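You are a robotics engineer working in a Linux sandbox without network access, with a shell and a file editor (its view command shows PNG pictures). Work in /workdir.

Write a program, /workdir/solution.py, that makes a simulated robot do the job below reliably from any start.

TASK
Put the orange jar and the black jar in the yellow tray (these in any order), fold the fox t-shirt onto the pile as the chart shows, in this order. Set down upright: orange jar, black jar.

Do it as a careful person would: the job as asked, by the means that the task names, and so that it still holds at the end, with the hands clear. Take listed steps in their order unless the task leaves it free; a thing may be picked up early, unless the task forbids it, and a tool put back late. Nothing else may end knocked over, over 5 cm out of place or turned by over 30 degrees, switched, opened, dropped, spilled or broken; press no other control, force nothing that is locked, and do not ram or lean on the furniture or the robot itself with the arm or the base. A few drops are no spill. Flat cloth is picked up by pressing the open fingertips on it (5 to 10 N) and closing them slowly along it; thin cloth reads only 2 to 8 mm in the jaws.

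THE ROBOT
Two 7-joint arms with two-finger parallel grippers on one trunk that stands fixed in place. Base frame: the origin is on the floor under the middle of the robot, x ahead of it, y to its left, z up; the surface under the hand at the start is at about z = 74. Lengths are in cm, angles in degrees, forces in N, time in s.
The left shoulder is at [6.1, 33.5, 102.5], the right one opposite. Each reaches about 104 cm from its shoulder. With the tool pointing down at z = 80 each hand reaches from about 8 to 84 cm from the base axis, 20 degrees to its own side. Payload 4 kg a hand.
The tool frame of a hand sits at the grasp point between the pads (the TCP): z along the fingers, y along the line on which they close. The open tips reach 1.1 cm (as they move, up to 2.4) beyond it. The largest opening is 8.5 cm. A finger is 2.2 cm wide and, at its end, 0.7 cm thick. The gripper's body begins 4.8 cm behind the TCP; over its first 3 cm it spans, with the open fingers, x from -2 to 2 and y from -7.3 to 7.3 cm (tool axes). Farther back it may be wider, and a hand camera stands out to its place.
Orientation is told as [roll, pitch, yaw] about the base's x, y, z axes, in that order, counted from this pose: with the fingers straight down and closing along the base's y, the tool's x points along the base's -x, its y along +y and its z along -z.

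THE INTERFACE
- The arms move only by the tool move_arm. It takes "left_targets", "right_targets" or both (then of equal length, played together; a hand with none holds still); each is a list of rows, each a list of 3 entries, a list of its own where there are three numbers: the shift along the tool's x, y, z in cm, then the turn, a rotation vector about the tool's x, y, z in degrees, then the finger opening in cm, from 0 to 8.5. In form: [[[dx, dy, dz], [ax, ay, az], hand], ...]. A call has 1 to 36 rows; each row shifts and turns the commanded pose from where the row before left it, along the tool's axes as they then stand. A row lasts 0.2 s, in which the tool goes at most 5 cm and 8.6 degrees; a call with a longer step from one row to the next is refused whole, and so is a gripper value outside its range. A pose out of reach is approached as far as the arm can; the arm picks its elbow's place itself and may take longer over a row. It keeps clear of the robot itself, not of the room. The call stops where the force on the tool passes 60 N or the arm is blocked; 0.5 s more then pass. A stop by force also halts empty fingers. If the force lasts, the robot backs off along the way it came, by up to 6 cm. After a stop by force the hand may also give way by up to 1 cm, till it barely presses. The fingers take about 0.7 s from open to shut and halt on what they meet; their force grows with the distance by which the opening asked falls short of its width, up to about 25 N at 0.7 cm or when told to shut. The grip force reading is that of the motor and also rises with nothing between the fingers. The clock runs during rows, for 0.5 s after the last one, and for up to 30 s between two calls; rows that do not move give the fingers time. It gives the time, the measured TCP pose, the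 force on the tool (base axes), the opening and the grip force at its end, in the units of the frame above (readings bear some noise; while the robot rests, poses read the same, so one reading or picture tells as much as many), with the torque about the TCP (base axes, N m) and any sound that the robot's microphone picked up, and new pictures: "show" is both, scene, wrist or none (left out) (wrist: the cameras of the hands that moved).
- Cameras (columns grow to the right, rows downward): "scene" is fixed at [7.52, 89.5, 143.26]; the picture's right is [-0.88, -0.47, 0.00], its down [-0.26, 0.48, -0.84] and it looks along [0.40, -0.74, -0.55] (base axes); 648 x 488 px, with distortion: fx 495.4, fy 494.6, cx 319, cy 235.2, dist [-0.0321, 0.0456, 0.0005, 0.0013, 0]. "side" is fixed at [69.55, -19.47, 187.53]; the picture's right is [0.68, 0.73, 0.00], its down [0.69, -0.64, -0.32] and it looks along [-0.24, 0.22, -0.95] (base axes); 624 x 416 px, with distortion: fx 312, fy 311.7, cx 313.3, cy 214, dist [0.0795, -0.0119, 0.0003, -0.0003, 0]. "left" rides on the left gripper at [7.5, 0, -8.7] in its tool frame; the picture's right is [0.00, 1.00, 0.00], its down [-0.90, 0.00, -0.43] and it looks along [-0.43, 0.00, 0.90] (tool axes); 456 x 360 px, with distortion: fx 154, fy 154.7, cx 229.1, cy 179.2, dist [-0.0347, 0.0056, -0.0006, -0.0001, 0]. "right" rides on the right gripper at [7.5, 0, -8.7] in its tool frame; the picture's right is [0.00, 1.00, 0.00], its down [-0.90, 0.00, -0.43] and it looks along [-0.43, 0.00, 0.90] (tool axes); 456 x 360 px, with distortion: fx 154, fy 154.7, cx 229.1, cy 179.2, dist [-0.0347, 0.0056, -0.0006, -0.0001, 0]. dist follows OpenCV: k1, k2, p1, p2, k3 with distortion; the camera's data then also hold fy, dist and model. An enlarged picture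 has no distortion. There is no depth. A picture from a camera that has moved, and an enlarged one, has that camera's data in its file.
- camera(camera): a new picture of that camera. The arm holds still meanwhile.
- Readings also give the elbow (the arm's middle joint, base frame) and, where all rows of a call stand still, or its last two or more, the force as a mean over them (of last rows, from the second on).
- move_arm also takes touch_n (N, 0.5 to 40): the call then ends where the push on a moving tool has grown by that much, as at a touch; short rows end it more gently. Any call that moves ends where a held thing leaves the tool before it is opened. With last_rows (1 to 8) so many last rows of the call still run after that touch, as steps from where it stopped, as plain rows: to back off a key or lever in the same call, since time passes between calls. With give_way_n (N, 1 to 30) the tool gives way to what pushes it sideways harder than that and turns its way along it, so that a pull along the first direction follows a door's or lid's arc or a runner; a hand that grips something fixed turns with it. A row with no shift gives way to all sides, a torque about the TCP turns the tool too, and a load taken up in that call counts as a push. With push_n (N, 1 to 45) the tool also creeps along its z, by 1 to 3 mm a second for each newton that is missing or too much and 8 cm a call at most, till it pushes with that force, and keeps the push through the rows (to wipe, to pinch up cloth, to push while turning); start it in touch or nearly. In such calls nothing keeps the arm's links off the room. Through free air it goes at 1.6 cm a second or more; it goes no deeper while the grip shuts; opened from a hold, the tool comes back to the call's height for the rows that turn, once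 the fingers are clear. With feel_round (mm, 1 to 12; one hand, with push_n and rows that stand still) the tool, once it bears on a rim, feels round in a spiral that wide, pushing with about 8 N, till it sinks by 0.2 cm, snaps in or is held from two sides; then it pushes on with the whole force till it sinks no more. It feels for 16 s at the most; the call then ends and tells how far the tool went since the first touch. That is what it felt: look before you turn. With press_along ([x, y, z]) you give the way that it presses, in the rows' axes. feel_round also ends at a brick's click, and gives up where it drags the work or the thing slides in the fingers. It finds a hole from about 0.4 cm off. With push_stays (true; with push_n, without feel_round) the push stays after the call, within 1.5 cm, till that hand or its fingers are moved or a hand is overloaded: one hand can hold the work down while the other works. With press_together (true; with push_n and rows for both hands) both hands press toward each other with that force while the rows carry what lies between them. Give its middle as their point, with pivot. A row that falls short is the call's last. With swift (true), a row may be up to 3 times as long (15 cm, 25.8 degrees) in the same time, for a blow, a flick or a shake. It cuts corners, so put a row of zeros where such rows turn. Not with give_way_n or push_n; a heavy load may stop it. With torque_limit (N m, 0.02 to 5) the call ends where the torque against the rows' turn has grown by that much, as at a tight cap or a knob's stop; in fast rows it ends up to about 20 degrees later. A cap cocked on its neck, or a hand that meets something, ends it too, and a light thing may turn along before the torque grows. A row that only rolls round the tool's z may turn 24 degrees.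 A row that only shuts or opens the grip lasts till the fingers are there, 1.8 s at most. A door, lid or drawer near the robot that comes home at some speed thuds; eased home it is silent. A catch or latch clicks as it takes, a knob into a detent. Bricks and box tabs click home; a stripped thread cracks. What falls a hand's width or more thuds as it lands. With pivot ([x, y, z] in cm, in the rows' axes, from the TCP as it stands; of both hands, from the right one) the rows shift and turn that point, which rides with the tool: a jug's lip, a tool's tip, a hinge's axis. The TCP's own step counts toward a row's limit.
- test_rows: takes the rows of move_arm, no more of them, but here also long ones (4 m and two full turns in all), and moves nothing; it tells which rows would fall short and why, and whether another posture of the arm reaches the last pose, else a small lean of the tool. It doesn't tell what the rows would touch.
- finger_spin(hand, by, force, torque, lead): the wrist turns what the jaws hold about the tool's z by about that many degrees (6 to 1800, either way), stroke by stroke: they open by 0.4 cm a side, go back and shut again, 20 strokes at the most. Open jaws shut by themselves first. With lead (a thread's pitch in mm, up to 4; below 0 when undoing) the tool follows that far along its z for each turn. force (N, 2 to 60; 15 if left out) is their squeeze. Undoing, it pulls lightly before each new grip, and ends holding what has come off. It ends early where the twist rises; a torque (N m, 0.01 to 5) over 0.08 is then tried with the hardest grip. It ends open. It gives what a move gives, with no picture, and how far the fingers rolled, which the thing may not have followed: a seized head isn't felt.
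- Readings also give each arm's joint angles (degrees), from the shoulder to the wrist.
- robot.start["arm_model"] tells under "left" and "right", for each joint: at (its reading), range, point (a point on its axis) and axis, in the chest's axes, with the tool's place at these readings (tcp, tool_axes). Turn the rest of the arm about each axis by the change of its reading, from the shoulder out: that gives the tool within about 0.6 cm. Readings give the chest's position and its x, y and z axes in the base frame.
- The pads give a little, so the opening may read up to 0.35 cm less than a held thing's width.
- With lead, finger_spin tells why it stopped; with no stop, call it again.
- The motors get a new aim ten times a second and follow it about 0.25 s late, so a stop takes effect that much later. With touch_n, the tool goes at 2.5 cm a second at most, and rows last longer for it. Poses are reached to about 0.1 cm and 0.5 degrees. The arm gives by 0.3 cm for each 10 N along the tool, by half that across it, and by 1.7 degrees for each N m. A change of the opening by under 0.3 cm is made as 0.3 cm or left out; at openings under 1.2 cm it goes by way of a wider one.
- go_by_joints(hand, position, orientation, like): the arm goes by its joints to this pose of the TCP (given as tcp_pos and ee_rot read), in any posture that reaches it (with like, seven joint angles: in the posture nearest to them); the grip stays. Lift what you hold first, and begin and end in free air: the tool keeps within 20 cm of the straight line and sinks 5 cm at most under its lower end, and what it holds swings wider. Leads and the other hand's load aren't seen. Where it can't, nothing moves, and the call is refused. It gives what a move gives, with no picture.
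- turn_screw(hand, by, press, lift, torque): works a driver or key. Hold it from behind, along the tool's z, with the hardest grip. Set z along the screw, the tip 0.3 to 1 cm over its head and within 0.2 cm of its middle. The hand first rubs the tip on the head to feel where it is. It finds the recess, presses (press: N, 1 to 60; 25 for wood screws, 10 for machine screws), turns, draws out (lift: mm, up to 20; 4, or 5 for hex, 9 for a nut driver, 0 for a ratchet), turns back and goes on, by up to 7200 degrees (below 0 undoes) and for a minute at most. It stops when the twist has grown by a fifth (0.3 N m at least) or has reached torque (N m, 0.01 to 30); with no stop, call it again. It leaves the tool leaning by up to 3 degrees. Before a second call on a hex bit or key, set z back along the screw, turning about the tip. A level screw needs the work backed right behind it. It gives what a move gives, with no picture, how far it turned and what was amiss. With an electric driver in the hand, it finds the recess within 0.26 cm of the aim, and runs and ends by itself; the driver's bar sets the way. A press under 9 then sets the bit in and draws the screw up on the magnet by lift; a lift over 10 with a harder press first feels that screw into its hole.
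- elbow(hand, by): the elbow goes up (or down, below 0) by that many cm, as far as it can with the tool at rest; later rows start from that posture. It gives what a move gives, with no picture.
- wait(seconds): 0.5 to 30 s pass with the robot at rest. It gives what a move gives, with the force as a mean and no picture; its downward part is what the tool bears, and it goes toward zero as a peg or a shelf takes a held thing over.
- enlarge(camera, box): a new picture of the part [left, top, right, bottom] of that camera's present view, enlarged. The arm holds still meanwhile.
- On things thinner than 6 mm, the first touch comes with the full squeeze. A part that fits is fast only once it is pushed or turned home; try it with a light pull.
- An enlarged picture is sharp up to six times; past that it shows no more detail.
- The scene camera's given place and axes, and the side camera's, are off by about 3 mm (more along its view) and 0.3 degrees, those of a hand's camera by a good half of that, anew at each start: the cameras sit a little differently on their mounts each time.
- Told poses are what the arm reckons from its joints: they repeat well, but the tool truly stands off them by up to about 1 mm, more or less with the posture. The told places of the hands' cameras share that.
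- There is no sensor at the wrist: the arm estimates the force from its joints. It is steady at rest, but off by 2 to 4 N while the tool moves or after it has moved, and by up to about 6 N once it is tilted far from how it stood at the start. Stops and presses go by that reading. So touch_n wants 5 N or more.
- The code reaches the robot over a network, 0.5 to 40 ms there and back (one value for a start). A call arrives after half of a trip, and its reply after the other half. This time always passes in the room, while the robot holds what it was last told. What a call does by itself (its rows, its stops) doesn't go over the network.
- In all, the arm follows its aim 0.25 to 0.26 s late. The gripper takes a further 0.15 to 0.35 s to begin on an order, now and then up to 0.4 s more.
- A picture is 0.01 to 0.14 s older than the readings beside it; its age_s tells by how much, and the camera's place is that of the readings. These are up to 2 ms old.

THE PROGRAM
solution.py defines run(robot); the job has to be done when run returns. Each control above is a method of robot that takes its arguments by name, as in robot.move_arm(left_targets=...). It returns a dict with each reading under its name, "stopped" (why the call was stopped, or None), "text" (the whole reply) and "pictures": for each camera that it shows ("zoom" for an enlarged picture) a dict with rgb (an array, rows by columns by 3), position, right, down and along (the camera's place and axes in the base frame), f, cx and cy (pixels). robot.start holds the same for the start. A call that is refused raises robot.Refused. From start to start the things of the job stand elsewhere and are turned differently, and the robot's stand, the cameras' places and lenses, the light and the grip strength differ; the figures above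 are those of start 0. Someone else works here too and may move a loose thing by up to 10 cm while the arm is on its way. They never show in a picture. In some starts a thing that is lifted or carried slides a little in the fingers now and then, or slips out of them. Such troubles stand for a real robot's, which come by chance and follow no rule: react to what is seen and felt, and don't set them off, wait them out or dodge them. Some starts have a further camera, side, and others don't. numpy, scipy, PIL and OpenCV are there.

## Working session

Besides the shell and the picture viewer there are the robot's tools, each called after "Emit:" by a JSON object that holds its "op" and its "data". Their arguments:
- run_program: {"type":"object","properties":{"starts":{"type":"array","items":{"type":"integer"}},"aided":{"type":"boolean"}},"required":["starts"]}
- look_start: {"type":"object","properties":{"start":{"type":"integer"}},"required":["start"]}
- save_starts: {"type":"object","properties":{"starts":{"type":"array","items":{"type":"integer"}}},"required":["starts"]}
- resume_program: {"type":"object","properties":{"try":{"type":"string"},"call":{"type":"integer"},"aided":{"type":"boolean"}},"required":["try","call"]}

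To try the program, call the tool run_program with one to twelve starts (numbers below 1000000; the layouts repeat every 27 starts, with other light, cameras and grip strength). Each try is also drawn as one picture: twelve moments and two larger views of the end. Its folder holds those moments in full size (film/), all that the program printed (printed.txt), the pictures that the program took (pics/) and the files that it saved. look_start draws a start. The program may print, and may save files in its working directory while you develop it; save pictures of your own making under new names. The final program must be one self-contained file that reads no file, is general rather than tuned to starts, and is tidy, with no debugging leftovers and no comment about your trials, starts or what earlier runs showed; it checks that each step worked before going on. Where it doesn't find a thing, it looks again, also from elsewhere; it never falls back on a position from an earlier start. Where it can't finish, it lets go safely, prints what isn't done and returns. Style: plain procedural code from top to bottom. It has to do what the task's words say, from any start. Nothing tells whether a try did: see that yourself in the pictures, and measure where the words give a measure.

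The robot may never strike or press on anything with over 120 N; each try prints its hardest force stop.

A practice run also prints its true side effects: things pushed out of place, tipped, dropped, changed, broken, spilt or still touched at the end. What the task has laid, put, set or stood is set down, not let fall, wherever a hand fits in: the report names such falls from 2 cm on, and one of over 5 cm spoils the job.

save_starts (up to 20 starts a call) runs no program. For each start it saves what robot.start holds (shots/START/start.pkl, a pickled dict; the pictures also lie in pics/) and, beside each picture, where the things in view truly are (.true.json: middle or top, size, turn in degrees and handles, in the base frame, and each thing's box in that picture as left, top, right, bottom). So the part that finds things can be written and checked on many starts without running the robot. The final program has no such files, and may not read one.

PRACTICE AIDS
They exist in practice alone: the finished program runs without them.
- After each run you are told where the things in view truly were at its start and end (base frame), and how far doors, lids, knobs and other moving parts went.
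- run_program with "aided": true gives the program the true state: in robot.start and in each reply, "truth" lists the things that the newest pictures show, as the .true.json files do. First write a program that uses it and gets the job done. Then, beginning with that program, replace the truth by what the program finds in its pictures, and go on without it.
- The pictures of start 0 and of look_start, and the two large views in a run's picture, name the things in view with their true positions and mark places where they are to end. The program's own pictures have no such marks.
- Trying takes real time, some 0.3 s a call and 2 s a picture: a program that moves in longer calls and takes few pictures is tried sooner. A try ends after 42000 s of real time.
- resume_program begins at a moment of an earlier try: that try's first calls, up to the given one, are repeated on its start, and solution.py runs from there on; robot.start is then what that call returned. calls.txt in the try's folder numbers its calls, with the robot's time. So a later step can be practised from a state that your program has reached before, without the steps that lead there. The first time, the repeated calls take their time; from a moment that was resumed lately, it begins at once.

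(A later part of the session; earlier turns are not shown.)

```bash
cd /workdir && cat src/c_room.py src/e_cloth.py src/f_spread.py
```

```text
# ---------------------------------------------------------------- the things on the table

JAR_WIDTH, JAR_HEIGHT = 4.1, 5.3
TRAY_LENGTH, TRAY_WIDTH, TRAY_RIM, TRAY_FLOOR = 15.0, 9.5, 2.5, 0.4
PILE_LENGTH, PILE_WIDTH, PILE_HEIGHT = 22.9, 18.9, 4.2
CHART_WIDTH, CHART_DEPTH, CHART_HEIGHT = 42.0, 19.3, 26.5
PRINT_ON_PILE = (3.5, -0.55, -12.5)


def on_table():
    return MAP_XY[..., 0] > state["edge"] + 0.4


def find_edge(views):
    """The x of the table's near edge."""
    edges = []
    for view in views:
        near = np.abs(MAP_XY[0, :, 1] - view["position"][1]) < 8
        table = mask_of(view, "table")[:200, near].mean(1)
        edges.append(MAP_XY[np.argmin(np.cumsum(table - 0.2)), 0, 0])
    return float(max(edges))


def find_tray(view):
    for blob in blobs(grown(grown(mask_of(view, "yellow", TRAY_RIM) & on_table(), 0.6), -0.6), 35):
        frame, length, width = box_around(MAP_XY[blob])
        if abs(length - TRAY_LENGTH) < 2.5 and abs(width - TRAY_WIDTH) < 2.5:
            return frame
    return None


def find_pile(view):
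    """The frame of the pile's top shirt, pointing to its collar, from the fox printed on it."""
    teal = mask_of(view, "teal", PILE_HEIGHT)
    warm = mask_of(view, "warm", PILE_HEIGHT) & on_table()
    for blob in blobs(grown(grown(warm, 0.8), -0.8), 25):
        fox = drawn(hull_of(MAP_XY[blob]))
        ring = grown(fox, 2.5) & ~grown(fox, 1)
        if area_of(fox) > 130 or teal[ring].mean() < 0.7 or not mask_of(view, "seen", PILE_HEIGHT)[ring].all():
            continue
        points = MAP_XY[blobs(grown(fox, 1.0) & ~teal, 0)[0]].astype(float)
        centre = points.mean(0)
        axis = np.linalg.eigh(np.cov(points.T))[1][:, 1]
        band = np.array([[along, side] for along in (10.5, 11.5) for side in range(-6, 7)])
        ahead, behind = (sample(teal.astype(np.float32), to_world([*centre, bearing(way)], band)).mean()
                         for way in (axis, -axis))
        angle = bearing(axis if ahead - behind + 0.5 * axis[0] > 0 else -axis) + PRINT_ON_PILE[2]
        return np.array([*to_world([*centre, angle], PRINT_ON_PILE[:2]), angle])
    return None


def pile_cover(view):
    return hidden_by(view, rectangle(state["pile"], PILE_LENGTH + 2.6, PILE_WIDTH + 3.4), PILE_HEIGHT)


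def find_chart(view, taken):
    """The frame at the middle of the chart's foot, pointing to its back, from its lowest line of print."""
    light = view["light"]
    paper = cv2.morphologyEx(light, cv2.MORPH_CLOSE, np.ones((7, 7), np.uint8))
    marks = to_map(view, 0, (paper - light) / (paper + 0.05) * (paper > 0.6)) > 0.17
    marks &= (MAP_XY[..., 0] > state["edge"] + 35) & ~taken & grown(mask_of(view, "seen"), -1.5)
    clusters = blobs(grown(marks, 3), 500)
    if not clusters:
        return None
    points = MAP_XY[clusters[0] & marks]
    hull = hull_of(points)
    sides = np.roll(hull, -1, 0) - hull
    front = np.argmin(sides[:, 1] + 0.5 * np.abs(sides[:, 0]))
    frame = np.array([*hull[front], bearing(sides[front]) + 90])
    local = to_local(frame, points)
    row = local[local[:, 0] < 3, 1]
    if abs(np.ptp(row) - CHART_WIDTH) > 16:
        return None
    return np.array([*to_world(frame, [-0.5, row.max() - CHART_WIDTH / 2]), frame[2]])


def clearance(points, radii=0.0):
    """How far balls at these points stay from the pile, the tray with the jars, the chart and the wall."""
    points = np.asarray(points, float)
    height = points[..., 2] - TABLE

    def from_block(local, length, width, top):
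        gaps = np.stack([np.abs(local[..., 0]) - length / 2, np.abs(local[..., 1]) - width / 2, height - top])
        return np.linalg.norm(np.maximum(gaps, 0), axis=0) + np.minimum(gaps.max(0), 0)

    pile = from_block(to_local(state["pile"], points), PILE_LENGTH + 2, PILE_WIDTH + 2, PILE_HEIGHT)
    tray = from_block(to_local(state["tray"], points), TRAY_LENGTH, TRAY_WIDTH, JAR_HEIGHT + TRAY_FLOOR)
    local = to_local(state["chart"], points)
    chart = from_block(local - [CHART_DEPTH / 2, 0], CHART_DEPTH, CHART_WIDTH, CHART_HEIGHT)
    chart = np.maximum(chart, 0.4 * height - 0.92 * local[..., 0])
    return np.min([pile, tray, chart, points[..., 1] - state.get("wall", -np.inf)], 0) - radii


def hand_balls(pose):
    """Balls that cover a hand, its camera and its wrist."""
    half = pose[6] / 2
    balls = [[0, 0, -10, 4.5], [0, 0, -17, 4.8], [0, 0, -24, 4.8], [0, 0, -31, 6], [7.5, 0, -10, 3]]
    for side in (-1, 1):
        balls += [[0, side * (half + 0.3), 1.4, 1.2], [0, side * (half + 1.5), -2.5, 1.8],
                  [0, side * 5.2, -6.3, 2.2], [6, side * 3, -16, 2.5]]
    balls = np.array(balls)
    return pose[:3] + balls[:, :3] @ tool_axes(pose).T, balls[:, 3]


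def arm_balls(hand, pose):
    """Balls that cover a whole arm, with its elbow up."""
    line = wrist_of(pose) - SHOULDER[hand]
    span = norm(line)
    ahead = min(UPPER_ARM, (span ** 2 + UPPER_ARM ** 2 - FOREARM ** 2) / (2 * span))
    up = np.cross(line / span, np.append(unit(bearing(line) + 90), 0))
    elbow = SHOULDER[hand] + ahead * line / span + np.sqrt(UPPER_ARM ** 2 - ahead ** 2) * up
    links = np.vstack([np.linspace(SHOULDER[hand], elbow, 7), np.linspace(elbow, wrist_of(pose), 6)[1:-1]])
    centres, radii = hand_balls(pose)
    return np.vstack([centres, links]), np.append(radii, np.full(len(links), 5.5))


def gap_between(one, other):
    return float((np.linalg.norm(one[0][:, None] - other[0], axis=2) - one[1][:, None] - other[1]).min())


def awkwardness(hand, pose):
    """A cost for a pose: near things, near the end of the wrist's roll, cramped or out of reach."""
    roll = abs(pose[3] - outward(hand, wrist_of(pose)))
    room = clearance(*hand_balls(pose)).min()
    cramp = 29 - norm((wrist_of(pose) - SHOULDER[hand])[:2])
    return 3 * max(0, 2 - room) ** 2 + max(0, roll - 145) ** 2 / 60 + max(0, cramp) ** 2 / 4 + 10 * max(0, strain(hand, pose))


def overhead(hand, centre, distance, heading=0.0, lean=(0, 0)):
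    """The pose from which a hand's camera looks at a place, leaning outward as much as the arm needs."""
    for extra in range(0, 60, 2):
        pose = np.array([0, 0, 0, heading, *(lean + extra * unit(outward(hand, centre))), 8.5])
        pose[:3] = at(centre, 0) - tool_axes(pose) @ [7.5 - 0.05 * distance, 0, distance - 8.7]
        if strain(hand, pose) <= 0 and ("chart" not in state or clearance(*hand_balls(pose)).min() > 3):
            break
    return pose


def aside(hand, centre):
    """A pose in which a hand leaves room for the other one's work at a place."""
    side = np.sign(SHOULDER[hand][1])
    point = at([50, side * max(18, side * centre[1] + 34)], 28)
    return make_pose(hand, point, np.clip(pose_of(hand)[3], -70, 70), pose_of(hand)[6])


def look_down(hand, centre, distance, radius=None, heading=0.0, lean=(0, 0)):
    travel({hand: overhead(hand, centre, distance, heading, lean), other_than(hand): aside(other_than(hand), centre)})
    return look(hand) if radius is None else look(hand, centre, radius)


def survey_front():
    """Finds the table's edge, the tray and the pile."""
    for hand in HANDS:
        go_upright(hand, make_pose(hand, at([48, 0.6 * SHOULDER[hand][1]], 37), 90, 8.5))
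    for lean in (12, 34, -12, 24, 0):
        travel({"left": make_pose("left", at([46, 20 + lean / 3], 40), 90, 8.5, (0, lean)),
                "right": make_pose("right", at([46, -22 - lean / 3], 40), 90, 8.5, (0, -lean))})
        views = [look(hand) for hand in HANDS]
        state.setdefault("edge", find_edge(views))
        for name, find in (("tray", find_tray), ("pile", find_pile)):
            frames = [frame for frame in map(find, views) if frame is not None]
            if frames:
                state.setdefault(name, frames[0])
        if "tray" in state and "pile" in state:
            return
    raise Unfinished("the tray or the pile was not found")


def look_at_pile():
    """Renews the pile's place from close above."""
    for distance in (44, 54):
        pile = find_pile(look_down("right", state["pile"][:2] + [3, 0], distance, 0.55 * distance, heading=90))
        log("PILE", pile)  #DBG
        if pile is not None and norm(pile[:2] - state["pile"][:2]) < 15:
            state["pile"] = pile
            return


def chart_cover(view):
    foot = rectangle([*to_world(state["chart"], [CHART_DEPTH / 2, 0]), state["chart"][2]], CHART_DEPTH, CHART_WIDTH)
    top = to_world(state["chart"], [[13, CHART_WIDTH / 2], [13, -CHART_WIDTH / 2]])
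    eye = np.asarray(view["position"])
    top = eye[:2] + (top - eye[:2]) * (eye[2] - TABLE) / max(eye[2] - TABLE - CHART_HEIGHT, 5)
    return drawn(hull_of(np.vstack([foot, top])))


def survey_back():
    """Finds the chart and the crumpled shirt."""
    between = (state["tray"][1] + state["pile"][1]) / 2
    for ahead, across in ((52, -18), (58, -10), (48, -26)):
        centre = np.array([state["edge"] + ahead, between + across])
        travel({"left": aside("left", centre), "right": overhead("right", centre, 57, 0, (20, 0))})
        view = look("right", centre + [8, -across], 38)
        tray = hidden_by(view, rectangle(state["tray"], TRAY_LENGTH, TRAY_WIDTH), JAR_HEIGHT)
        cloth = np.any([drawn(outline_of(blob)) for blob in blobs(mask_of(view, "teal"), 1)] + [tray], 0)
        chart = find_chart(view, grown(cloth, 2))
        if chart is None:
            continue
        state["chart"] = chart
        view = look("right")
        heaps = blobs(mask_of(view, "teal") & ~pile_cover(view) & ~chart_cover(view), 120)
        if heaps:
            far = MAP_XY[heaps[0]].mean(0).astype(float)
            state["shirt"] = far + 0.1 * (view["position"][:2] - far)
            state["wall"] = min(state["pile"][1] - 17, state["shirt"][1] - 20)
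            log("SURVEY", *[x for k in ("edge", "tray", "pile", "chart", "shirt") for x in (k, state[k])])  #DBG
            return
    raise Unfinished("the chart or the shirt was not found")


# ---------------------------------------------------------------- handling cloth

def level_pose(hand, point, heading, opening, lean=0.0):
    """A pose with both fingertips on the table at the point, leaning along its heading more if the reach needs it."""
    sign = np.sign(unit(heading) @ unit(outward(hand, point)) + 1e-6)
    for extra in range(0, 49, 4):
        pose = tips_at(np.array([*point, 0, heading, *((lean + sign * extra) * unit(heading)), opening]), 0)
        if strain(hand, pose) <= 0:
            break
    return pose


def grip_choices(hand, point, closing, opening, leeway=30.0, turn=0.0, camera_side=None, target=None):
    """Costs and poses of pinches at a point that close about along a bearing and leave room to turn after, best first."""
    choices = []
    for heading in closing + 90 + np.arange(0, 360, 15):
        for lean in (0, -14, 14):
            pose = level_pose(hand, point, outward(hand, point) + wrap(heading - outward(hand, point)), opening, lean)
            roll = pose[3] + turn - outward(hand, point if target is None else target)
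            cost = awkwardness(hand, pose) + (norm(pose[4:6]) / 18) ** 2 + (wrap(heading - 90 - closing, 180) / leeway) ** 2
            cost += max(0, abs(roll) - 135) ** 2 / 300 + abs(roll) / 300
            if camera_side is not None:
                cost += 1.5 * (1 - unit(heading) @ unit(camera_side))
            choices.append((cost, pose))
    return sorted(choices, key=lambda choice: choice[0])


def grip_pair(wishes, orders=(HANDS, HANDS[::-1])):
    """The hands and poses for two pinches at once, with the arms clear of each other there and at the targets."""
    pairs = []
    for hands in orders:
        sides = [[(cost, pose, arm_balls(hand, pose),
                   arm_balls(hand, held_pose(hand, at(wish.get("target", wish["point"]), 3), pose[3], pose[4:6])))
                  for cost, pose in grip_choices(hand, **wish)[:28]] for hand, wish in zip(hands, wishes)]
        for one in sides[0]:
            for other in sides[1]:
                gap = min(gap_between(one[2], other[2]), gap_between(one[3], other[3]))
                pairs.append((one[0] + other[0] + max(0, 5 - gap) ** 2 / 2, dict(zip(hands, (one[1], other[1]))), gap))
    best = min(pairs, key=lambda pair: pair[0])
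    log("  pair", best[0], best[2], *[x for item in best[1].items() for x in item])  #DBG
    return best[1]


def held_pose(hand, point, heading, lean=(0, 0)):
    """A pose for a hand that holds cloth: the wrist keeps its winding and stays short of its stops."""
    pose = make_pose(hand, point, heading, 0, lean)
    centre = outward(hand, wrist_of(pose))
    pose[3] = np.clip(heading, centre - 165, centre + 165)
    return pose


def hover(grips, height=8.0):
    ways = {}
    for hand, grip in grips.items():
        high = max(min(pose_of(hand)[2] - TABLE, 20), height)
        ways[hand] = [changed(held_pose(hand, at(grip, level), grip[3], grip[4:6]), opening=grip[6]) for level in (high, height)]
    return travel(ways)


def holds_cloth(hands):
    return all(width_of(hand) > 0.09 for hand in hands)


def pinch(grips, level=0.0):
    """Presses the open fingertips on the cloth and closes them along it."""
    press = 0.15
    if not move({hand: [tips_at(grip, level + 1.5), tips_at(grip, level - press)] for hand, grip in grips.items()},
                pace=[4, 0.9]):
        return False
    move({hand: tips_at(changed(grip, opening=0), level - press) for hand, grip in grips.items()})
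    return holds_cloth(grips)


def release(hands, opening=4.0, rise=8.0):
    move({hand: [changed(pose_of(hand), opening=opening), changed(pose_of(hand), (0, 0, rise), opening)] for hand in hands}, pace=3)


def shirt_in(view, height=0.2):
    """The part of the table that the shirt covers in a view."""
    tray = hidden_by(view, rectangle(state["tray"], TRAY_LENGTH, TRAY_WIDTH), JAR_HEIGHT + 1)
    cloth = mask_of(view, "teal", height) | (mask_of(view, "warm", height) & on_table() & ~grown(tray, 1.5))
    parts = blobs(grown(grown(cloth & ~pile_cover(view) & ~chart_cover(view), 0.2), -0.2), 40)
    if not parts:
        return np.zeros(MAP_SHAPE, bool)
    return grown(grown(drawn(outline_of(parts[0])), -0.4), 0.4)


def look_at_shirt(distance=58.0):
    """A view of the whole shirt, with its mask and outline."""
    centre = state["shirt"]
    for attempt in range(5):
        hand = "left" if centre[1] > 12 else "right"
        view = look_down(hand, centre, distance, 0.6 * distance if attempt == 0 else None)
        mask = shirt_in(view)
        if area_of(mask) > 100:
            outline = outline_of(mask).astype(float)
            centre = state["shirt"] = (outline.min(0) + outline.max(0)) / 2
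            if attempt >= 2 or mask_of(view, "seen")[grown(mask, 0.8)].all():
                return {**view, "mask": mask, "outline": outline}
        else:
            centre = np.array([state["edge"] + 32, np.interp(attempt, [0, 3], [state["pile"][1], state["tray"][1]])])
        distance = min(distance + 6, 64)
    raise Unfinished("the shirt was lost from sight")


def corner_toward(outline, direction, inset):
    """The point just inside the outline's outermost corner along a bearing, and the bearing into the cloth."""
    tip = np.argmax(outline @ unit(direction))
    sides = [outline[(tip + step) % len(outline)] - outline[tip] for step in (18, -18)]
    inward = bearing(sides[0] / norm(sides[0]) - sides[1] / norm(sides[1])) + 90
    return outline[tip] + inset * unit(inward), inward


def long_axis(outline):
    """The bearing of an outline's longest chord, from its right end to its left."""
    hull = hull_of(outline)
    chords = (hull[:, None] - hull).reshape(-1, 2)
    return 110 + wrap(bearing(max(chords, key=norm)) - 110, 180)


# ---------------------------------------------------------------- spreading the shirt
# The shirt's frame lies in its middle and points from the collar to the hem.

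SHIRT_LENGTH = 44.0
HALF_OUTLINE = np.array([[22, 15.6], [-3.8, 16.4], [-3, 20], [-12, 22], [-17.8, 15], [-22, 5.6]])
SHIRT_OUTLINE = np.vstack([HALF_OUTLINE, HALF_OUTLINE[::-1] * [1, -1]])


def choose_workplace():
    """The frame for the spread shirt that leaves most room around it within the reach of both hands."""
    rim = np.linspace(SHIRT_OUTLINE, np.roll(SHIRT_OUTLINE, -1, 0), 4, endpoint=False).reshape(-1, 2)

    def cost(frame):
        points = to_world(frame, np.vstack([rim, rim / 2]))
        room = clearance(np.column_stack([points, np.full(len(points), TABLE + 2)]))
        hems = to_world(frame, SHIRT_OUTLINE[[0, -1]])
        reach = max(norm(hem - SHOULDER[hand][:2]) for hem in hems for hand in HANDS)
        return (np.sum(np.maximum(0, 9 - room) ** 3) / 30 + 4 * max(0, state["edge"] + 3 - points[:, 0].min()) ** 2
                + max(0, reach - 84) ** 2 / 10 + (frame[2] / 6) ** 2 + abs(frame[1]) / 20)

    between = (state["tray"][1] + state["pile"][1]) / 2
    guesses = [[state["edge"] + 25, between, angle] for angle in (-20, 0, 20)]
    return min((optimize.minimize(cost, guess, method="BFGS", tol=0.05) for guess in guesses), key=lambda best: best.fun).x


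def drag_into_reach(view):
    """Pulls the shirt's left end out of the heap with the right hand, to where the left hand can take it."""
    point, inward = corner_toward(view["outline"], long_axis(view["outline"]) - 12, 1.5)
    way = unit(outward("left", point) + 180)
    target = point + way * max(20, norm(point - SHOULDER["left"][:2]) - 83)
    grip = grip_choices("right", point, inward + 90, 4.0, 60, camera_side=inward + 180)[0][1]
    if hover({"right": grip}) and pinch({"right": grip}):
        move({"right": [held_pose("right", at(place, height), grip[3])
                        for place, height in ((point + 3 * way, 7), (target - 3 * way, 7), (target, 2.9))]}, pace=4)
    release(["right"])
    state["shirt"] = state["shirt"] + (target - point) / 2


def hang_and_lay(wishes, length, end, direction, span):
    """Lifts the shirt by two corners, pulls it taut and draws it onto the table, to end that far along the workplace."""
    work = state["work"]
    points = np.array([wish["point"] for wish in wishes])
    turn = wrap(work[2] + 90 - bearing(points[0] - points[1]))
    grips = grip_pair([{**wish, "turn": turn} for wish in wishes], [HANDS])
    if not (hover(grips) and pinch(grips)):
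        release(HANDS)
        return False

    def both(stations):
        return {hand: [held_pose(hand, at(middle + side * apart / 2 * unit(work[2] + 90 - (1 - share) * turn), height),
                                 grips[hand][3] + share * turn) for middle, height, apart, share in stations]
                for hand, side in zip(HANDS, (1, -1))}

    middle, apart = points.mean(0), norm(points[0] - points[1])
    start = to_world(work, [end - direction * (length + 3), 0])
    high = length + 9
    move(both([(middle, 9, apart, 0), (middle + 0.3 * (to_world(work, [0, 0]) - middle), high, apart, 0.6), (start, high, span[0], 1)]))
    move(both([(start, high, span[1], 1)]), pace=0.5, touch_n=6)
    apart = norm(measured_pose("left")[:3] - measured_pose("right")[:3]) - 1.5
    log("APART", apart)  #DBG
    watch("hang", at(start, high - 18), cams=("scene",))  #DBG
    move(both([(to_world(work, [end - direction * back, 0]), height, apart, 1)
               for back, height in ((length + 2, length + 4), (length / 2, length / 2 + 1), (4, 5), (0, 2.9))]), pace=V.get("pace", 4) if direction > 0 else 4)
    release(HANDS)
    state["shirt"] = work[:2]
    return True
```

```bash
cd /workdir && cat src/g_fold.py dev/e9.py dev/dbg.py dev/stage.py dev/build.py dev/fake.py dev/t6.py
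```

```text
# ---------------------------------------------------------------- folding the shirt

FOLD_LINE = 9.2


def fit_shirt(view, guess, half_widths):
    """The frame of the flat shirt from its outline, and how far hem, sides and shoulders are from where they should be.

    A side's half width is None while that side is not folded in.
    """
    parts = []
    for side, half in zip((1, -1), half_widths):
        corner, chest, shoulder = (15.6, 16.3, 12.5) if half is None else (half, half, half - 1)
        parts += [np.linspace(*np.array(ends) * [1, side], 8) for ends in (
            ([22, 1], [22, corner - 1]), ([21, corner], [-1, chest]), ([-21.8, 6], [-22 + 0.45 * (shoulder - 5.6), shoulder]))]
    parts = np.array(parts + [[[-20.7 - 1.2 * (across / 5.4) ** 2, across] for across in np.linspace(-5, 5, 8)]])
    distances = distances_to(view["mask"])

    def misses(values):
        skew = np.where(parts[..., :1] > 0, values[3], values[4])
        return sample(distances, to_world(values, parts + skew * parts[..., ::-1] * [1, 0]))

    fit = optimize.least_squares(lambda values: np.append(misses(values), 3 * values[3:]), [*guess, 0, 0],
                                 loss="soft_l1", f_scale=0.5, diff_step=None, x_scale=[1, 1, 3, 0.05, 0.05],
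                                 jac=lambda values: optimize.approx_fprime(
                                     values, lambda v: np.append(misses(v), 3 * v[3:]), [0.1, 0.1, 0.3, 0.005, 0.005]))
    return fit.x[:3], misses(fit.x)


def reach_along(view, frame, start, direction):
    """The last point of cloth on a line from a point in a frame, along a bearing in that frame."""
    line = np.asarray(start) + np.arange(0, 30, 0.1)[:, None] * unit(direction)
    return line[np.argmax(sample(view["mask"].astype(np.float32), to_world(frame, line)) < 0.5)]


def wish(point, height, heading, lean=(0, 0), opening=0.0):
    """Like a pose, but with the place of the fingertips and their height above the table."""
    return np.array([*point, height, heading, *lean, opening], float)


def pose_for(wished):
    pose = tips_at(wished, wished[2])
    pose[:2] -= 2.3 * tool_axes(pose)[:2, 2]
    return pose


def troubles(hand, pose):
    """How much a pose is near things, near the end of the wrist's roll, cramped and strained."""
    wrist = wrist_of(pose)
    centres, radii = hand_balls(pose)
    room = min(clearance(centres, radii)[radii > 1.5].min(), (centres[:, 2] - radii)[radii > 2].min() - TABLE + 1)
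    return np.maximum(0, [2 * (2 - room), (abs(pose[3] - outward(hand, wrist)) - 145) / 6,
                          (29 - norm((wrist - SHOULDER[hand])[:2])) / 1.5, 3 * strain(hand, pose)])


def settle(wishes, leeway, guess):
    """Turns and leans the hands from what is wished, about as far as the leeway allows, till the arms are at ease.

    The leeway is in degrees: of the heading, of the lean along the heading and of the lean across it.
    """
    def poses(changes):
        return {hand: pose_for(wished + [0, 0, 0, turn, *to_world([0, 0, wished[3] + turn], lean), 0])
                for (hand, wished), (turn, *lean) in zip(wishes.items(), changes.reshape(-1, 3))}

    def misses(changes):
        arms = [arm_balls(hand, pose) for hand, pose in poses(changes).items()]
        crowding = max(0, 6 - gap_between(*arms)) if len(arms) == 2 else 0
        return np.hstack([((changes - 0.6 * guess).reshape(-1, 3) / leeway).ravel(), 1.2 * crowding,
                          *[troubles(hand, pose) for hand, pose in poses(changes).items()]])

    best = optimize.least_squares(misses, guess + 1, lambda changes: optimize.approx_fprime(changes, misses, 0.3),
                                  x_scale=10, ftol=0.01, max_nfev=25)
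    return 2 * best.cost, poses(best.x), best.x


def plan(courses, leeways):
    """The easiest way for the hands to follow these courses of wishes: poses for each hand.

    Either hand may take a course, with its camera on either side; a dict of courses fixes the hands.
    """
    if isinstance(courses, dict):
        shares = [courses]
    else:
        shares = [dict(zip(hands, courses)) for hands in (HANDS, HANDS[::-1])]
    options = []
    for share in shares:
        for flips in itertools.product((0, 180), repeat=len(share)):
            option, winding = {}, 0
            for (hand, course), flip in zip(share.items(), flips):
                rolls = np.array([wished[3] + flip - outward(hand, wished) for wished in course])
                middle = (rolls.min() + rolls.max()) / 2
                option[hand] = np.array(course) + [0, 0, 0, flip + wrap(middle) - middle, 0, 0, 0]
                winding += (wrap(middle) / 150) ** 2
            options.append([winding, option, [], np.zeros(3 * len(share))])
    while True:
        best = min(options, key=lambda option: option[0])
        cost, option, steps, changes = best
        if len(steps) == len(leeways):
            ways = {hand: np.array([step[hand] for step in steps]) for hand in option}
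            log_plan(cost, ways)  #DBG
            return ways
        more, poses, best[3] = settle({hand: course[len(steps)] for hand, course in option.items()}, leeways[len(steps)], changes)
        best[0] += more
        steps.append(poses)


PINCHING, CARRYING, LAYING = (18, 18, 2), (30, 25, 25), (18, 20, 15)


def pinch_edges(grips, inwards):
    """Pins the cloth with each hand's inner finger and gathers its edge against it with the outer one."""
    press = V["press"]
    if not move({hand: [tips_at(grip, 3), tips_at(grip, 1.5), tips_at(grip, -press)] for hand, grip in grips.items()}, pace=[4, 1.6, 0.9]):
        return False
    ways = {}
    for (hand, grip), inward in zip(grips.items(), inwards):
        closing = unit(grip[3] + 90) * np.sign(unit(grip[3] + 90) @ unit(inward))
        ways[hand] = [tips_at(changed(grip, [*(closing * (grip[6] - opening) / 2 * V["pin"]), 0], opening), -press)
                      for opening in (*np.linspace(grip[6], 1.3, int(grip[6] + 0.5))[1:], 0, 0)]
    move(ways)
    return holds_cloth(grips)


def carry(courses, inwards, leaving, pace=2.5):
    """Pinches edges of the shirt, takes them along their courses and lets them slide out as the hands move on."""
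    count = len(next(iter(courses.values())) if isinstance(courses, dict) else courses[0])
    ways = plan(courses, [PINCHING] + [CARRYING] * (count - 2) + [LAYING])
    grips = {hand: way[0] for hand, way in ways.items()}
    done = hover(grips) and pinch_edges(grips, inwards)
    if done:
        watch("pinched", np.mean([way[0][:3] for way in ways.values()], 0), 18, cams=("scene",))  #DBG
        if count > 7: move({hand: way[1:5] for hand, way in ways.items()}, pace=pace); ways = {hand: way[4:] for hand, way in ways.items()}; watch("mid", np.mean([way[0][:3] for way in ways.values()], 0) - [0, 0, 8], 20, cams=("scene",))  #DBG
        done = move({hand: way[1:] for hand, way in ways.items()}, pace=pace) and holds_cloth(ways)
        watch("laid", np.mean([way[-1][:3] for way in ways.values()], 0), 18, cams=("scene",))  #DBG
    move({hand: [changed(pose_of(hand), [*(far * unit(way)), up], V["let"]) for far, up in V["leave"]]
          for hand, way in zip(ways, leaving)}, pace=3)
    return done


def fold_side(view, frame, side):
    """Folds a side of the shirt in, with its sleeve."""
    inward = frame[2] - side * 90
    hem = reach_along(view, frame, [10, side * 12], 0)[0] - 2.0
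    courses = []
    for along, lean in ((hem, V["lean"]), (V["sleeve"], V["lean"] / 3)):
        across = side * reach_along(view, frame, [along, 0], side * 90)[1] - V["bite"]
        flap = across - FOLD_LINE
        course = [wish(to_world(frame, [along, side * (across + 1.6)]), 0, inward + 90, unit(inward), 3.2)]
        for share, rise, tilt in ((0.6, 0.45, 0.2), (0, 0.8, 0.5), (-0.6, 0.45, 0.8), (V["short"] / flap - 1, 0, 1)):
            course.append(wish(to_world(frame, [along, side * (FOLD_LINE + share * flap)]), max(1.0, rise * flap),
                               inward + 90, -tilt * lean * unit(inward)))
        courses.append(course)
    return carry(courses, [inward] * 2, [inward] * 2)


def fold_hem(view, frame):
    """Folds the hem up to the collar."""
    courses = {}
    for hand, side in zip(HANDS, (1, -1)):
        inward = frame[2] - side * 90
        across = reach_along(view, frame, [19, 0], side * 90)[1] - side * V["hbite"]
        along = reach_along(view, frame, [10, across], 0)[0] - 1.4
        end = -19.3
        half = along - 0.7
        courses[hand] = [wish(to_world(frame, [along, across + side * 1.8]), 0, frame[2], 3 * unit(inward), 3.6)]
        for share, rise in ((0.12, 0.38), (0.3, 0.72), (0.5, 0.92), (0.7, 0.72), (0.88, 0.38), (1, 0)):
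            point = [along + share * (end - along), across + share * (side * (FOLD_LINE + 0.2 - V["hbite"]) - across)]
            courses[hand].append(wish(to_world(frame, point), max(2.0, rise * half), frame[2] - side * share * V["hspin"],
                                      (10 + 15 * rise) * unit(inward)))
    return carry(courses, [frame[2] - 90, frame[2] + 90], [frame[2] + V["hleave"], frame[2] - V["hleave"]], pace=3.5)


def turn_onto_pile(view, frame):
    """Lifts the packet by its shoulders, turns it over and draws it onto the pile, fold first."""
    pile = state["pile"]
    turn = wrap(pile[2] - frame[2])
    fold = reach_along(view, frame, [-10, 0], 0)[0]
    along = V["talong"]
    length = fold - along
    end = (fold + SHIRT_LENGTH / 2) / 2 - (along + SHIRT_LENGTH / 2)
    edges = np.array([reach_along(view, frame, [along, 0], way)[1] for way in (90, -90)])
    half = np.ptp(edges) / 2 - V["tbite"]
    courses = {}
    for hand, side in zip(HANDS, (1, -1)):
        inward, across = frame[2] - side * 90, edges.mean() + side * half
        opening = V["tbite"] + 1.2
        course = [wish(to_world(frame, [along, across + side * opening / 2]), 0, frame[2], V["ttilt"] * unit(inward), opening)]
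        for share, height, roll in ((0.25, 0.42 * length, 25), (0.62, 0.78 * length, 55), (1, length + PILE_HEIGHT + 5, 90)):
            course.append(wish(to_world(frame, [along + share * length, across]), height, frame[2] + side * roll * V["tspin"], 20 * unit(inward)))
        for back, height, roll in ((length + 1, length + 5, 90), (length, length + 0.5, 100), (0.62 * length, 0.72 * length + 1, 125),
                                   (0.25 * length, 0.36 * length + 1.5, 155), (0, 2.0, 180)):
            course.append(wish(to_world(pile, [end - back, side * half]), PILE_HEIGHT + height,
                               frame[2] + turn + side * roll * V["tspin"], (20 + 12 * side) * unit(inward + turn)))
        courses[hand] = course
    return carry(courses, [frame[2] - 90, frame[2] + 90], [pile[2] + 80, pile[2] - 80], pace=3)


def run(robot):
    begin(robot); log_truth(robot.start); k=START()//27%12
    V.update(press=0.15,pin=1,let=2.5,leave=((0.3,0),(1.2,0),(2.2,0.3),(3.2,1.5),(3.2,8)),short=0.7,talong=-17.8,tspin=1,
             hspin=[170,170,0][k%3],hleave=[110,160,170][k%3],hbite=[2.0,3.0][k//3%2],ttilt=[5,25][k%4==3],tbite=[2.6,3.6][k//6]); log(V)
    try:
        survey_front(); look_at_pile(); survey_back(); put_jars_in_tray()
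        state['work']=choose_workplace(); log('WORK',state['work']); w=state['work'][2]
        drag_into_reach(look_at_shirt(46))
        v=look_at_shirt(); ax=long_axis(v['outline'])
        cs=[corner_toward(v['outline'],a,1.5) for a in (ax,ax+183)]
        if not hang_and_lay([dict(point=p,closing=i+90,opening=3.5,leeway=60,camera_side=i+180) for p,i in cs],30,-11,-1,(39,47)): return
        v=look_at_shirt()
        cs=[corner_toward(v['outline'],w+a,2.6) for a in (38,-30)]
        if not hang_and_lay([dict(point=p,closing=w+90,opening=3) for p,i in cs],41,20,1,(24,31)): return
        v=look_at_shirt(); f,m=fit_shirt(v,state['work'],(None,None)); log('FIT',f,np.abs(m).max(1).astype(float))
        V.update(lean=[35,0][k%2],bite=[1.5,2.3][k//2%2],sleeve=[-11,-8.5,-10][k//4]); log('SIDE',V['lean'],V['bite'],V['sleeve'])
        log('OK',fold_side(v,f,1))
        v=look_at_shirt(); f,m=fit_shirt(v,f,(9.4,None)); log('FIT',f,m.mean(1).astype(float))
        log('OK',fold_side(v,f,-1))
        v=look_at_shirt(); f,m=fit_shirt(v,f,(9.4,9.4)); log('FIT',f,m.mean(1).astype(float))
        log('OK',fold_hem(v,f))
        v=look_at_shirt()
        if area_of(v['mask'])>620: return
        log('OK',turn_onto_pile(v,f))
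        look_down('right',state['pile'],44,20,90)
    except Exception as e:
        import traceback; log(traceback.format_exc()); print('EXC',e)
import time, pickle, os, re, sys
T0=time.time()
LOG=open('log.txt','a')
def START():
    return int(re.search(r'start(\d+)',os.getcwd()).group(1))
def log(*a):
    a=[np.round(x,2).tolist() if isinstance(x,(np.ndarray,np.floating,float)) else x for x in a]
    print(f"[{time.time()-T0:.0f}s t={state['reading']['t']}]",*a,file=LOG,flush=True)
def log_truth(r):
    for t in r.get('truth') or []:
        state.setdefault('truth',{})[t['name']]=t
        if t['name']=='fox t-shirt':
            s=str([t[k] for k in('own_corners','neck','lies_open','top_z') if k in t])
            if s!=state.get('lastt'): log('    TRUE',s)
            state['lastt']=s
def log_move(ways,track):
    r=state['reading']
    log('  mv',' | '.join(f"{h[0]} {np.round(track[h][-1],1).tolist()} err{np.round((measured_pose(h)-track[h][-1])[:6],1).tolist()} F{r[h+'_ft_force']} w{r[h+'_width']} j{[round(j) for j in r[h+'_joint angles']]}" for h in ways).replace(', ',','),'n',len(track[list(ways)[0]])-1,(r['stopped'] or '')[:90])
    log_truth(r)
def save_pic(p,name):
    state['npic']=state.get('npic',0)+1
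    name=f"p{state['npic']:02d}_{name}"
    if isinstance(p,dict):
        cv2.imwrite(name+'.jpg',p['rgb'][:,:,::-1]); pickle.dump(p,open(name+'.pkl','wb'))
    else: cv2.imwrite(name+'.png',p[:,:,::-1] if p.ndim==3 else p)
    log('  pic',name)
def snap(c,name,box=None):
    r=state['robot'].camera(camera=c) if box is None else state['robot'].enlarge(camera=c,box=[int(b) for b in box])
    p=r['pictures'][c if box is None else 'zoom']; log_truth(r); save_pic(p,name+'_'+c); return p
def watch(name,point,size=40,cams=('scene','side')):
    for c in cams:
        if c not in state.setdefault('fixedcam',{}): state['fixedcam'][c]=state['robot'].camera(camera=c)['pictures'][c]
        p=state['fixedcam'][c]; d=np.array(point)-p['position']; z=d@p['along']; H,W=p['rgb'].shape[:2]
        u=p['cx']+p['f']*(d@p['right'])/z; v=p['cy']+p['f']*(d@p['down'])/z; b=min(size*p['f']/z,H/2); a=b*W/H
        u=np.clip(u,a,W-a); v=np.clip(v,b,H-b)
        snap(c,name,[u-a,v-b,u+a,v+b])
def log_plan(cost,ways):
    n=len(list(ways.values())[0])
    gaps=[round(gap_between(*[arm_balls(h,w[i]) for h,w in ways.items()])) for i in range(n)] if len(ways)==2 else ''
    log('PLAN',float(cost),'gaps',gaps,*[f"{h[0]} {np.round(w[0][[0,1,3,4,5]]).astype(int).tolist()}>{np.round(w[-1][[0,1,3,4,5]]).astype(int).tolist()} tr{np.round(np.max([troubles(h,p) for p in w],0)).astype(int).tolist()}".replace(', ',',') for h,w in ways.items()])
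V={}
exec(open('/workdir/dev/off.py').read())
# usage: stage.py runglob marker idxs radius size cols : the look_down pictures after the n-th marker picture
run,mark,idx,rad,size,cols=sys.argv[1].split(','),sys.argv[2],eval(sys.argv[3]),float(sys.argv[4]),int(sys.argv[5]),int(sys.argv[6])
narrow=float(sys.argv[7]) if len(sys.argv)>7 else 1
ims=[]
for d in sum([sorted(glob.glob('runs/'+r+'*')) for r in run],[]):
    if not restore(d): continue
    al=sorted(glob.glob(d+'/p[0-9]*.pkl')); ms=[i for i,f in enumerate(al) if mark in f]
    fs=[f for f in al[(ms[0] if ms else 0):] if 'look_down' in f]
    for i in np.atleast_1d(idx):
        w=int(size*narrow)
        if i>=len(fs) or -i>len(fs): ims.append(np.zeros((size,w,3),np.uint8)); continue
        v=load(fs[i]); m=shirt_in(v); P=MAP_XY[m]; c=(P.min(0)+P.max(0))/2 if area_of(m)>200 else state['pile'][:2]
        g=(size/2-np.indices((size,size)))*2*rad/size
        px=project(v,np.dstack([g[0]+c[0],g[1]+c[1],g[0]*0+TABLE+(0 if area_of(m)>200 else 4.2)])).astype(np.float32)
        im=cv2.remap(v['rgb'],px,None,cv2.INTER_CUBIC); im=np.clip(im*(200/np.percentile(im,90)),0,255).astype(np.uint8)[:,(size-w)//2:(size-w)//2+w].copy()
        cv2.putText(im,d[5:8]+' '+d.split('start')[1]+' '+os.path.basename(fs[i])[:3],(3,14),0,0.45,(255,0,0),1); ims.append(im)
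sheet(ims,cols)
# usage: build.py dev/eN.py  -> solution.py (debug build), with a check for undefined names and V keys
import sys,glob,dis,builtins,re,types
s=''.join(open(f).read() for f in sorted(glob.glob('src/[a-z]_*.py'))+['dev/dbg.py']+sys.argv[1:])
code=compile(s,'solution.py','exec')
def walk(c):
    yield c
    for k in c.co_consts:
        if isinstance(k,types.CodeType): yield from walk(k)
have={i.argval for i in dis.get_instructions(code) if i.opname in('STORE_NAME','STORE_GLOBAL')}|set(dir(builtins))|{'__name__'}
miss={(c.co_name,i.argval) for c in walk(code) for i in dis.get_instructions(c) if i.opname in('LOAD_GLOBAL','LOAD_NAME') and i.argval not in have}
keys={k for k in re.findall(r'V\[["\'](\w+)',s) if not re.search(r'[(, ]'+k+'=',s[s.index('import time, pickle'):])}
assert not miss and not keys and 'run' in have,(miss,keys)
open('solution.py','w').write(s); print('built',len(s.splitlines()))
# a kinematic stand-in robot for offline dry runs
class Fake:
    class Refused(Exception): pass
    def __init__(s):
        s.p={'left':np.array([49.,43,106]),'right':np.array([45.,-7,110])}
        s.R={h:tool_axes(np.array([0,0,0,0,0,0,0.])) for h in HANDS}; s.w={h:8.5 for h in HANDS}; s.t=0; s.start=s.read(); s.low=[]
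    def read(s):
        r={'t':round(s.t,1),'stopped':None}
        for h in HANDS:
            r[h+'_tcp_pos']=s.p[h].tolist(); r[h+'_ee_rot']=Rotation.from_matrix(s.R[h]*[-1,1,-1]).as_euler('xyz',degrees=True).tolist()
            wr=s.p[h]-31*s.R[h][:,2]; roll=wrap(bearing(s.R[h][:,0])-outward(h,wr))
            r[h+'_joint angles']=[0,25,0,75,0,85,roll*(1 if h=='right' else -1)]
            r[h+'_width']=max(s.w[h],0.3); r[h+'_grip_force']=0; r[h+'_ft_force']=[0,0,0]
            r[h+'_elbow']=((SHOULDER[h]+wr)/2+[0,0,30]).tolist()
        return r
    def move_arm(s,left_targets=None,right_targets=None,**o):
        for h,rows in (('left',left_targets),('right',right_targets)):
            for d,a,w in rows or []:
                assert norm(d)<=(15 if o.get('swift') else 5) and norm(a)<=(25.8 if o.get('swift') else 8.6) and 0<=w<=8.5,(d,a,w)
                s.p[h]=s.p[h]+s.R[h]@d; s.R[h]=s.R[h]@Rotation.from_rotvec(a,degrees=True).as_matrix(); s.w[h]=w
        s.t+=0.5+0.2*len(left_targets or right_targets)
        return s.read()
    def elbow(s,**k): return s.read()
    def wait(s,**k): return s.read()
def log_move(ways,track):
    if state.get('verbose',0)>1: print('  mv',state['reading']['t'],*[f"{h[0]} {np.round(track[h][-1],1).tolist()} clr{min(clearance(*hand_balls(p)).min() for p in track[h]):.1f}" for h in ways])
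def watch(*a,**k): pass
def fake():
    keep=dict(state); begin(Fake()); state.update({k:v for k,v in keep.items() if k not in('robot','reading','aim','opening')})
exec(open('/workdir/dev/off.py').read()); exec(open('dev/fake.py').read())
s=open('dev/dbg.py').read(); exec(s[s.index('def log_plan'):])
V=dict(press=0.15,pin=1,let=2.5,leave=((0.3,0),(1.2,0),(2.2,0.3),(3.2,1.5),(3.2,8)),lean=35,sleeve=-11,bite=1.8,short=0.7,hbite=2.4,hspin=170,hleave=110,talong=-17.8,tbite=3.2,ttilt=5,tspin=1)
for d in sorted(glob.glob('runs/013*')):
    if '824' in d: continue
    restore(d); state['verbose']=1; state['work']=choose_workplace(); fake(); print(int(d[-3:])%27)
    al=sorted(glob.glob(d+'/p[0-9]*.pkl')); v=load(al[[i for i,f in enumerate(al) if 'fold' in f][0]-1]); v['mask']=shirt_in(v); v['outline']=outline_of(v['mask']).astype(float)
    f,m=fit_shirt(v,state['work'],(None,None)); t=time.time()
    fold_side(v,f,1), fold_side(v,f,-1); v['mask']=drawn(rectangle(f,44,18.8)); fold_hem(v,f)
    v['mask']=drawn(rectangle([*to_world(f,[-11,0]),f[2]],22,18.8)); turn_onto_pile(v,f); print('time',round(time.time()-t))
```

```bash
cd /workdir && cat dev/off.py dev/lg.sh dev/mon.py dev/ed.py; python3 dev/stage.py 016_start1000,016_start1086,016_start1172,016_start1235,016_start1266 hang "[1,2,3,4,5]" 26 330 5 0.9; ls runs/016_start1235; cat shots/0/pics/*scene*.true.json | head -150 | tr -d '\n ' 
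```

```text
import glob,os,sys,pickle,re,time
os.chdir('/workdir')
for f in sorted(glob.glob('src/[a-z]_*.py')): exec(open(f).read())
def log(*a):
    if state.get('verbose'): print(*[np.round(x,2).tolist() if isinstance(x,(np.ndarray,np.floating,float)) else x for x in a])
def save_pic(*a): pass
def load(f):
    p=pickle.load(open(f,'rb')); return {**p,**colours(p.get('hand','right'),p)}
def restore(d):
    state.clear()
    t=open(d+'/log.txt').read()
    m=re.search(r'SURVEY edge (\S+) tray (.*) pile (.*) chart (.*) shirt (.*)',t)
    if not m: return False
    state['edge']=float(m[1])
    for k,v in zip(('tray','pile','chart','shirt'),m.groups()[1:]): state[k]=np.array(eval(v))
    state['wall']=min(state['pile'][1]-17,state['shirt'][1]-20)
    for f in sorted(glob.glob(d+'/p0[12]_*.pkl')): load(f)
    return True
def crop(im,c,r,size=400):
    a=((np.array(c[:2])-MAP_ORIGIN)/CELL); k=size/(2*r/CELL)
    M=np.array([[-k,0,size/2+k*a[1]],[0,-k,size/2+k*a[0]]])
    return cv2.warpAffine(np.ascontiguousarray(im),M,(size,size)),(lambda p:np.round(size/2-(np.asarray(p)[...,::-1]-np.array(c[:2])[::-1])*size/(2*r)).astype(np.int32))
def sheet(ims,cols,f='tmp/a.jpg'):
    ims=list(ims)
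    while len(ims)%cols: ims.append(ims[0]*0)
    cv2.imwrite(f,np.vstack([np.hstack(ims[i:i+cols]) for i in range(0,len(ims),cols)])[:,:,::-1],[1,90])
#!/bin/bash
# usage: lg.sh rundir from_t to_t
awk -v a=$2 -v b=$3 '{match($0,/t=[0-9.]+/); t=substr($0,RSTART+2,RLENGTH-2)+0; if(t>=a&&t<=b)print}' /workdir/runs/$1/log.txt | grep -v "TRUE" | sed -E 's/^\[[0-9]+s /[/; s/ err\[(-?0\.[0-2],?){6}\]//g; s/ j\[[^]]*\]//g; s/\.0([],])/\1/g; s/-0([],])/0\1/g' | cut -c1-${4:-260}
import sys,cv2,numpy as np,os
# usage: mon.py cols width files...
cols=int(sys.argv[1]); W=int(sys.argv[2]); fs=sys.argv[3:]
ims=[]
for f in fs:
    im=cv2.imread(f); im=cv2.resize(im,(W,int(im.shape[0]*W/im.shape[1])),interpolation=cv2.INTER_AREA if W<im.shape[1] else cv2.INTER_CUBIC)
    cv2.putText(im,f.replace('runs/','').replace('_start','s').replace('.png','').replace('.jpg','')[-30:],(3,14),0,0.45,(0,0,255),1); ims.append(im)
H=max(i.shape[0] for i in ims); ims=[np.pad(i,((0,H-i.shape[0]),(0,0),(0,0))) for i in ims]
while len(ims)%cols: ims.append(ims[0]*0)
cv2.imwrite('/workdir/tmp/a.jpg',np.vstack([np.hstack(ims[i:i+cols]) for i in range(0,len(ims),cols)]),[1,92])
import re,glob
def sub(f,a,b):
    f=glob.glob('/workdir/src/'+f+'_*.py')[0] if len(f)==1 else f
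    s=open(f).read(); assert a in s,(f,a); open(f,'w').write(s.replace(a,b))
def subfn(f,name,new):
    f=glob.glob('/workdir/src/'+f+'_*.py')[0] if len(f)==1 else f
    s=open(f).read(); m=re.search(r'^def '+name+r'\(.*?(?=^def |^# ----|\Z)',s,re.S|re.M); assert m,name
    open(f,'w').write(s[:m.start()]+(new.strip('\n')+'\n\n\n' if new.strip() else '')+s[m.end():])
calls.txt
film
film.png
log.txt
p01_survey_front.jpg
p01_survey_front.pkl
p02_survey_front.jpg
p02_survey_front.pkl
p03_survey_front.jpg
p03_survey_front.pkl
p04_survey_front.jpg
p04_survey_front.pkl
p05_look_down.jpg
p05_look_down.pkl
p06_survey_back.jpg
p06_survey_back.pkl
p07_survey_back.jpg
p07_survey_back.pkl
p08_look_down.jpg
p08_look_down.pkl
p09_pick_jar.jpg
p09_pick_jar.pkl
p10_place_jar.jpg
p10_place_jar.pkl
p11_look_down.jpg
p11_look_down.pkl
p12_pick_jar.jpg
p12_pick_jar.pkl
p13_pick_jar.jpg
p13_pick_jar.pkl
p14_pick_jar.jpg
p14_pick_jar.pkl
p15_place_jar.jpg
p15_place_jar.pkl
p16_look_down.jpg
p16_look_down.pkl
p17_look_down.jpg
p17_look_down.pkl
p18_look_down.jpg
p18_look_down.pkl
p19_hang_scene.jpg
p19_hang_scene.pkl
p20_look_down.jpg
p20_look_down.pkl
p21_hang_scene.jpg
p21_hang_scene.pkl
p22_look_down.jpg
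p22_look_down.pkl
p23_pinched_scene.jpg
p23_pinched_scene.pkl
p24_laid_scene.jpg
p24_laid_scene.pkl
p25_look_down.jpg
p25_look_down.pkl
p26_pinched_scene.jpg
p26_pinched_scene.pkl
p27_laid_scene.jpg
p27_laid_scene.pkl
p28_look_down.jpg
p28_look_down.pkl
p29_pinched_scene.jpg
p29_pinched_scene.pkl
p30_laid_scene.jpg
p30_laid_scene.pkl
p31_look_down.jpg
p31_look_down.pkl
p32_pinched_scene.jpg
p32_pinched_scene.pkl
p33_mid_scene.jpg
p33_mid_scene.pkl
p34_laid_scene.jpg
p34_laid_scene.pkl
p35_look_down.jpg
p35_look_down.pkl
pics
printed.txt
solution.py
{"time_s":0.0,"things":[{"name":"orangejar","centre":[36.1,47.5,76.6],"size":[4.1,4.1,5.3],"yaw":-117.0,"tilt":0,"foot_top_z":[74.0,79.3],"box":[273,388,299,429]},{"name":"jartray","top":[55.8,47.4,74.4],"size":[14.4,8.9],"yaw":-103.0},{"name":"blackjar","centre":[40.8,39.0,76.6],"size":[4.1,4.1,5.3],"yaw":-89.0,"tilt":0,"foot_top_z":[74.0,79.3],"box":[276,345,300,382]},{"name":"foxt-shirt","centre":[71.7,-37.6,77.6],"corners":[[63.4,-32.3,75.1],[72.7,-49.3,74.5],[79.3,-43.6,75.3],[69.8,-25.8,74.6]],"top_z":86.5,"own_corners":[[64.4,-34.6,74.2],[71.5,-36.3,74.2],[72.7,-47.9,74.1],[69.7,-27.9,74.1]],"lies_open":0.19,"neck":[78.9,-41.8,74.5],"box":[300,131,354,189]},{"name":"yellowtray","centre":[55.8,47.4,75.2],"size":[15.0,9.5,2.5],"yaw":-103.0,"tilt":0,"foot_top_z":[74.0,76.5],"box":[141,332,240,412]}]}
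```

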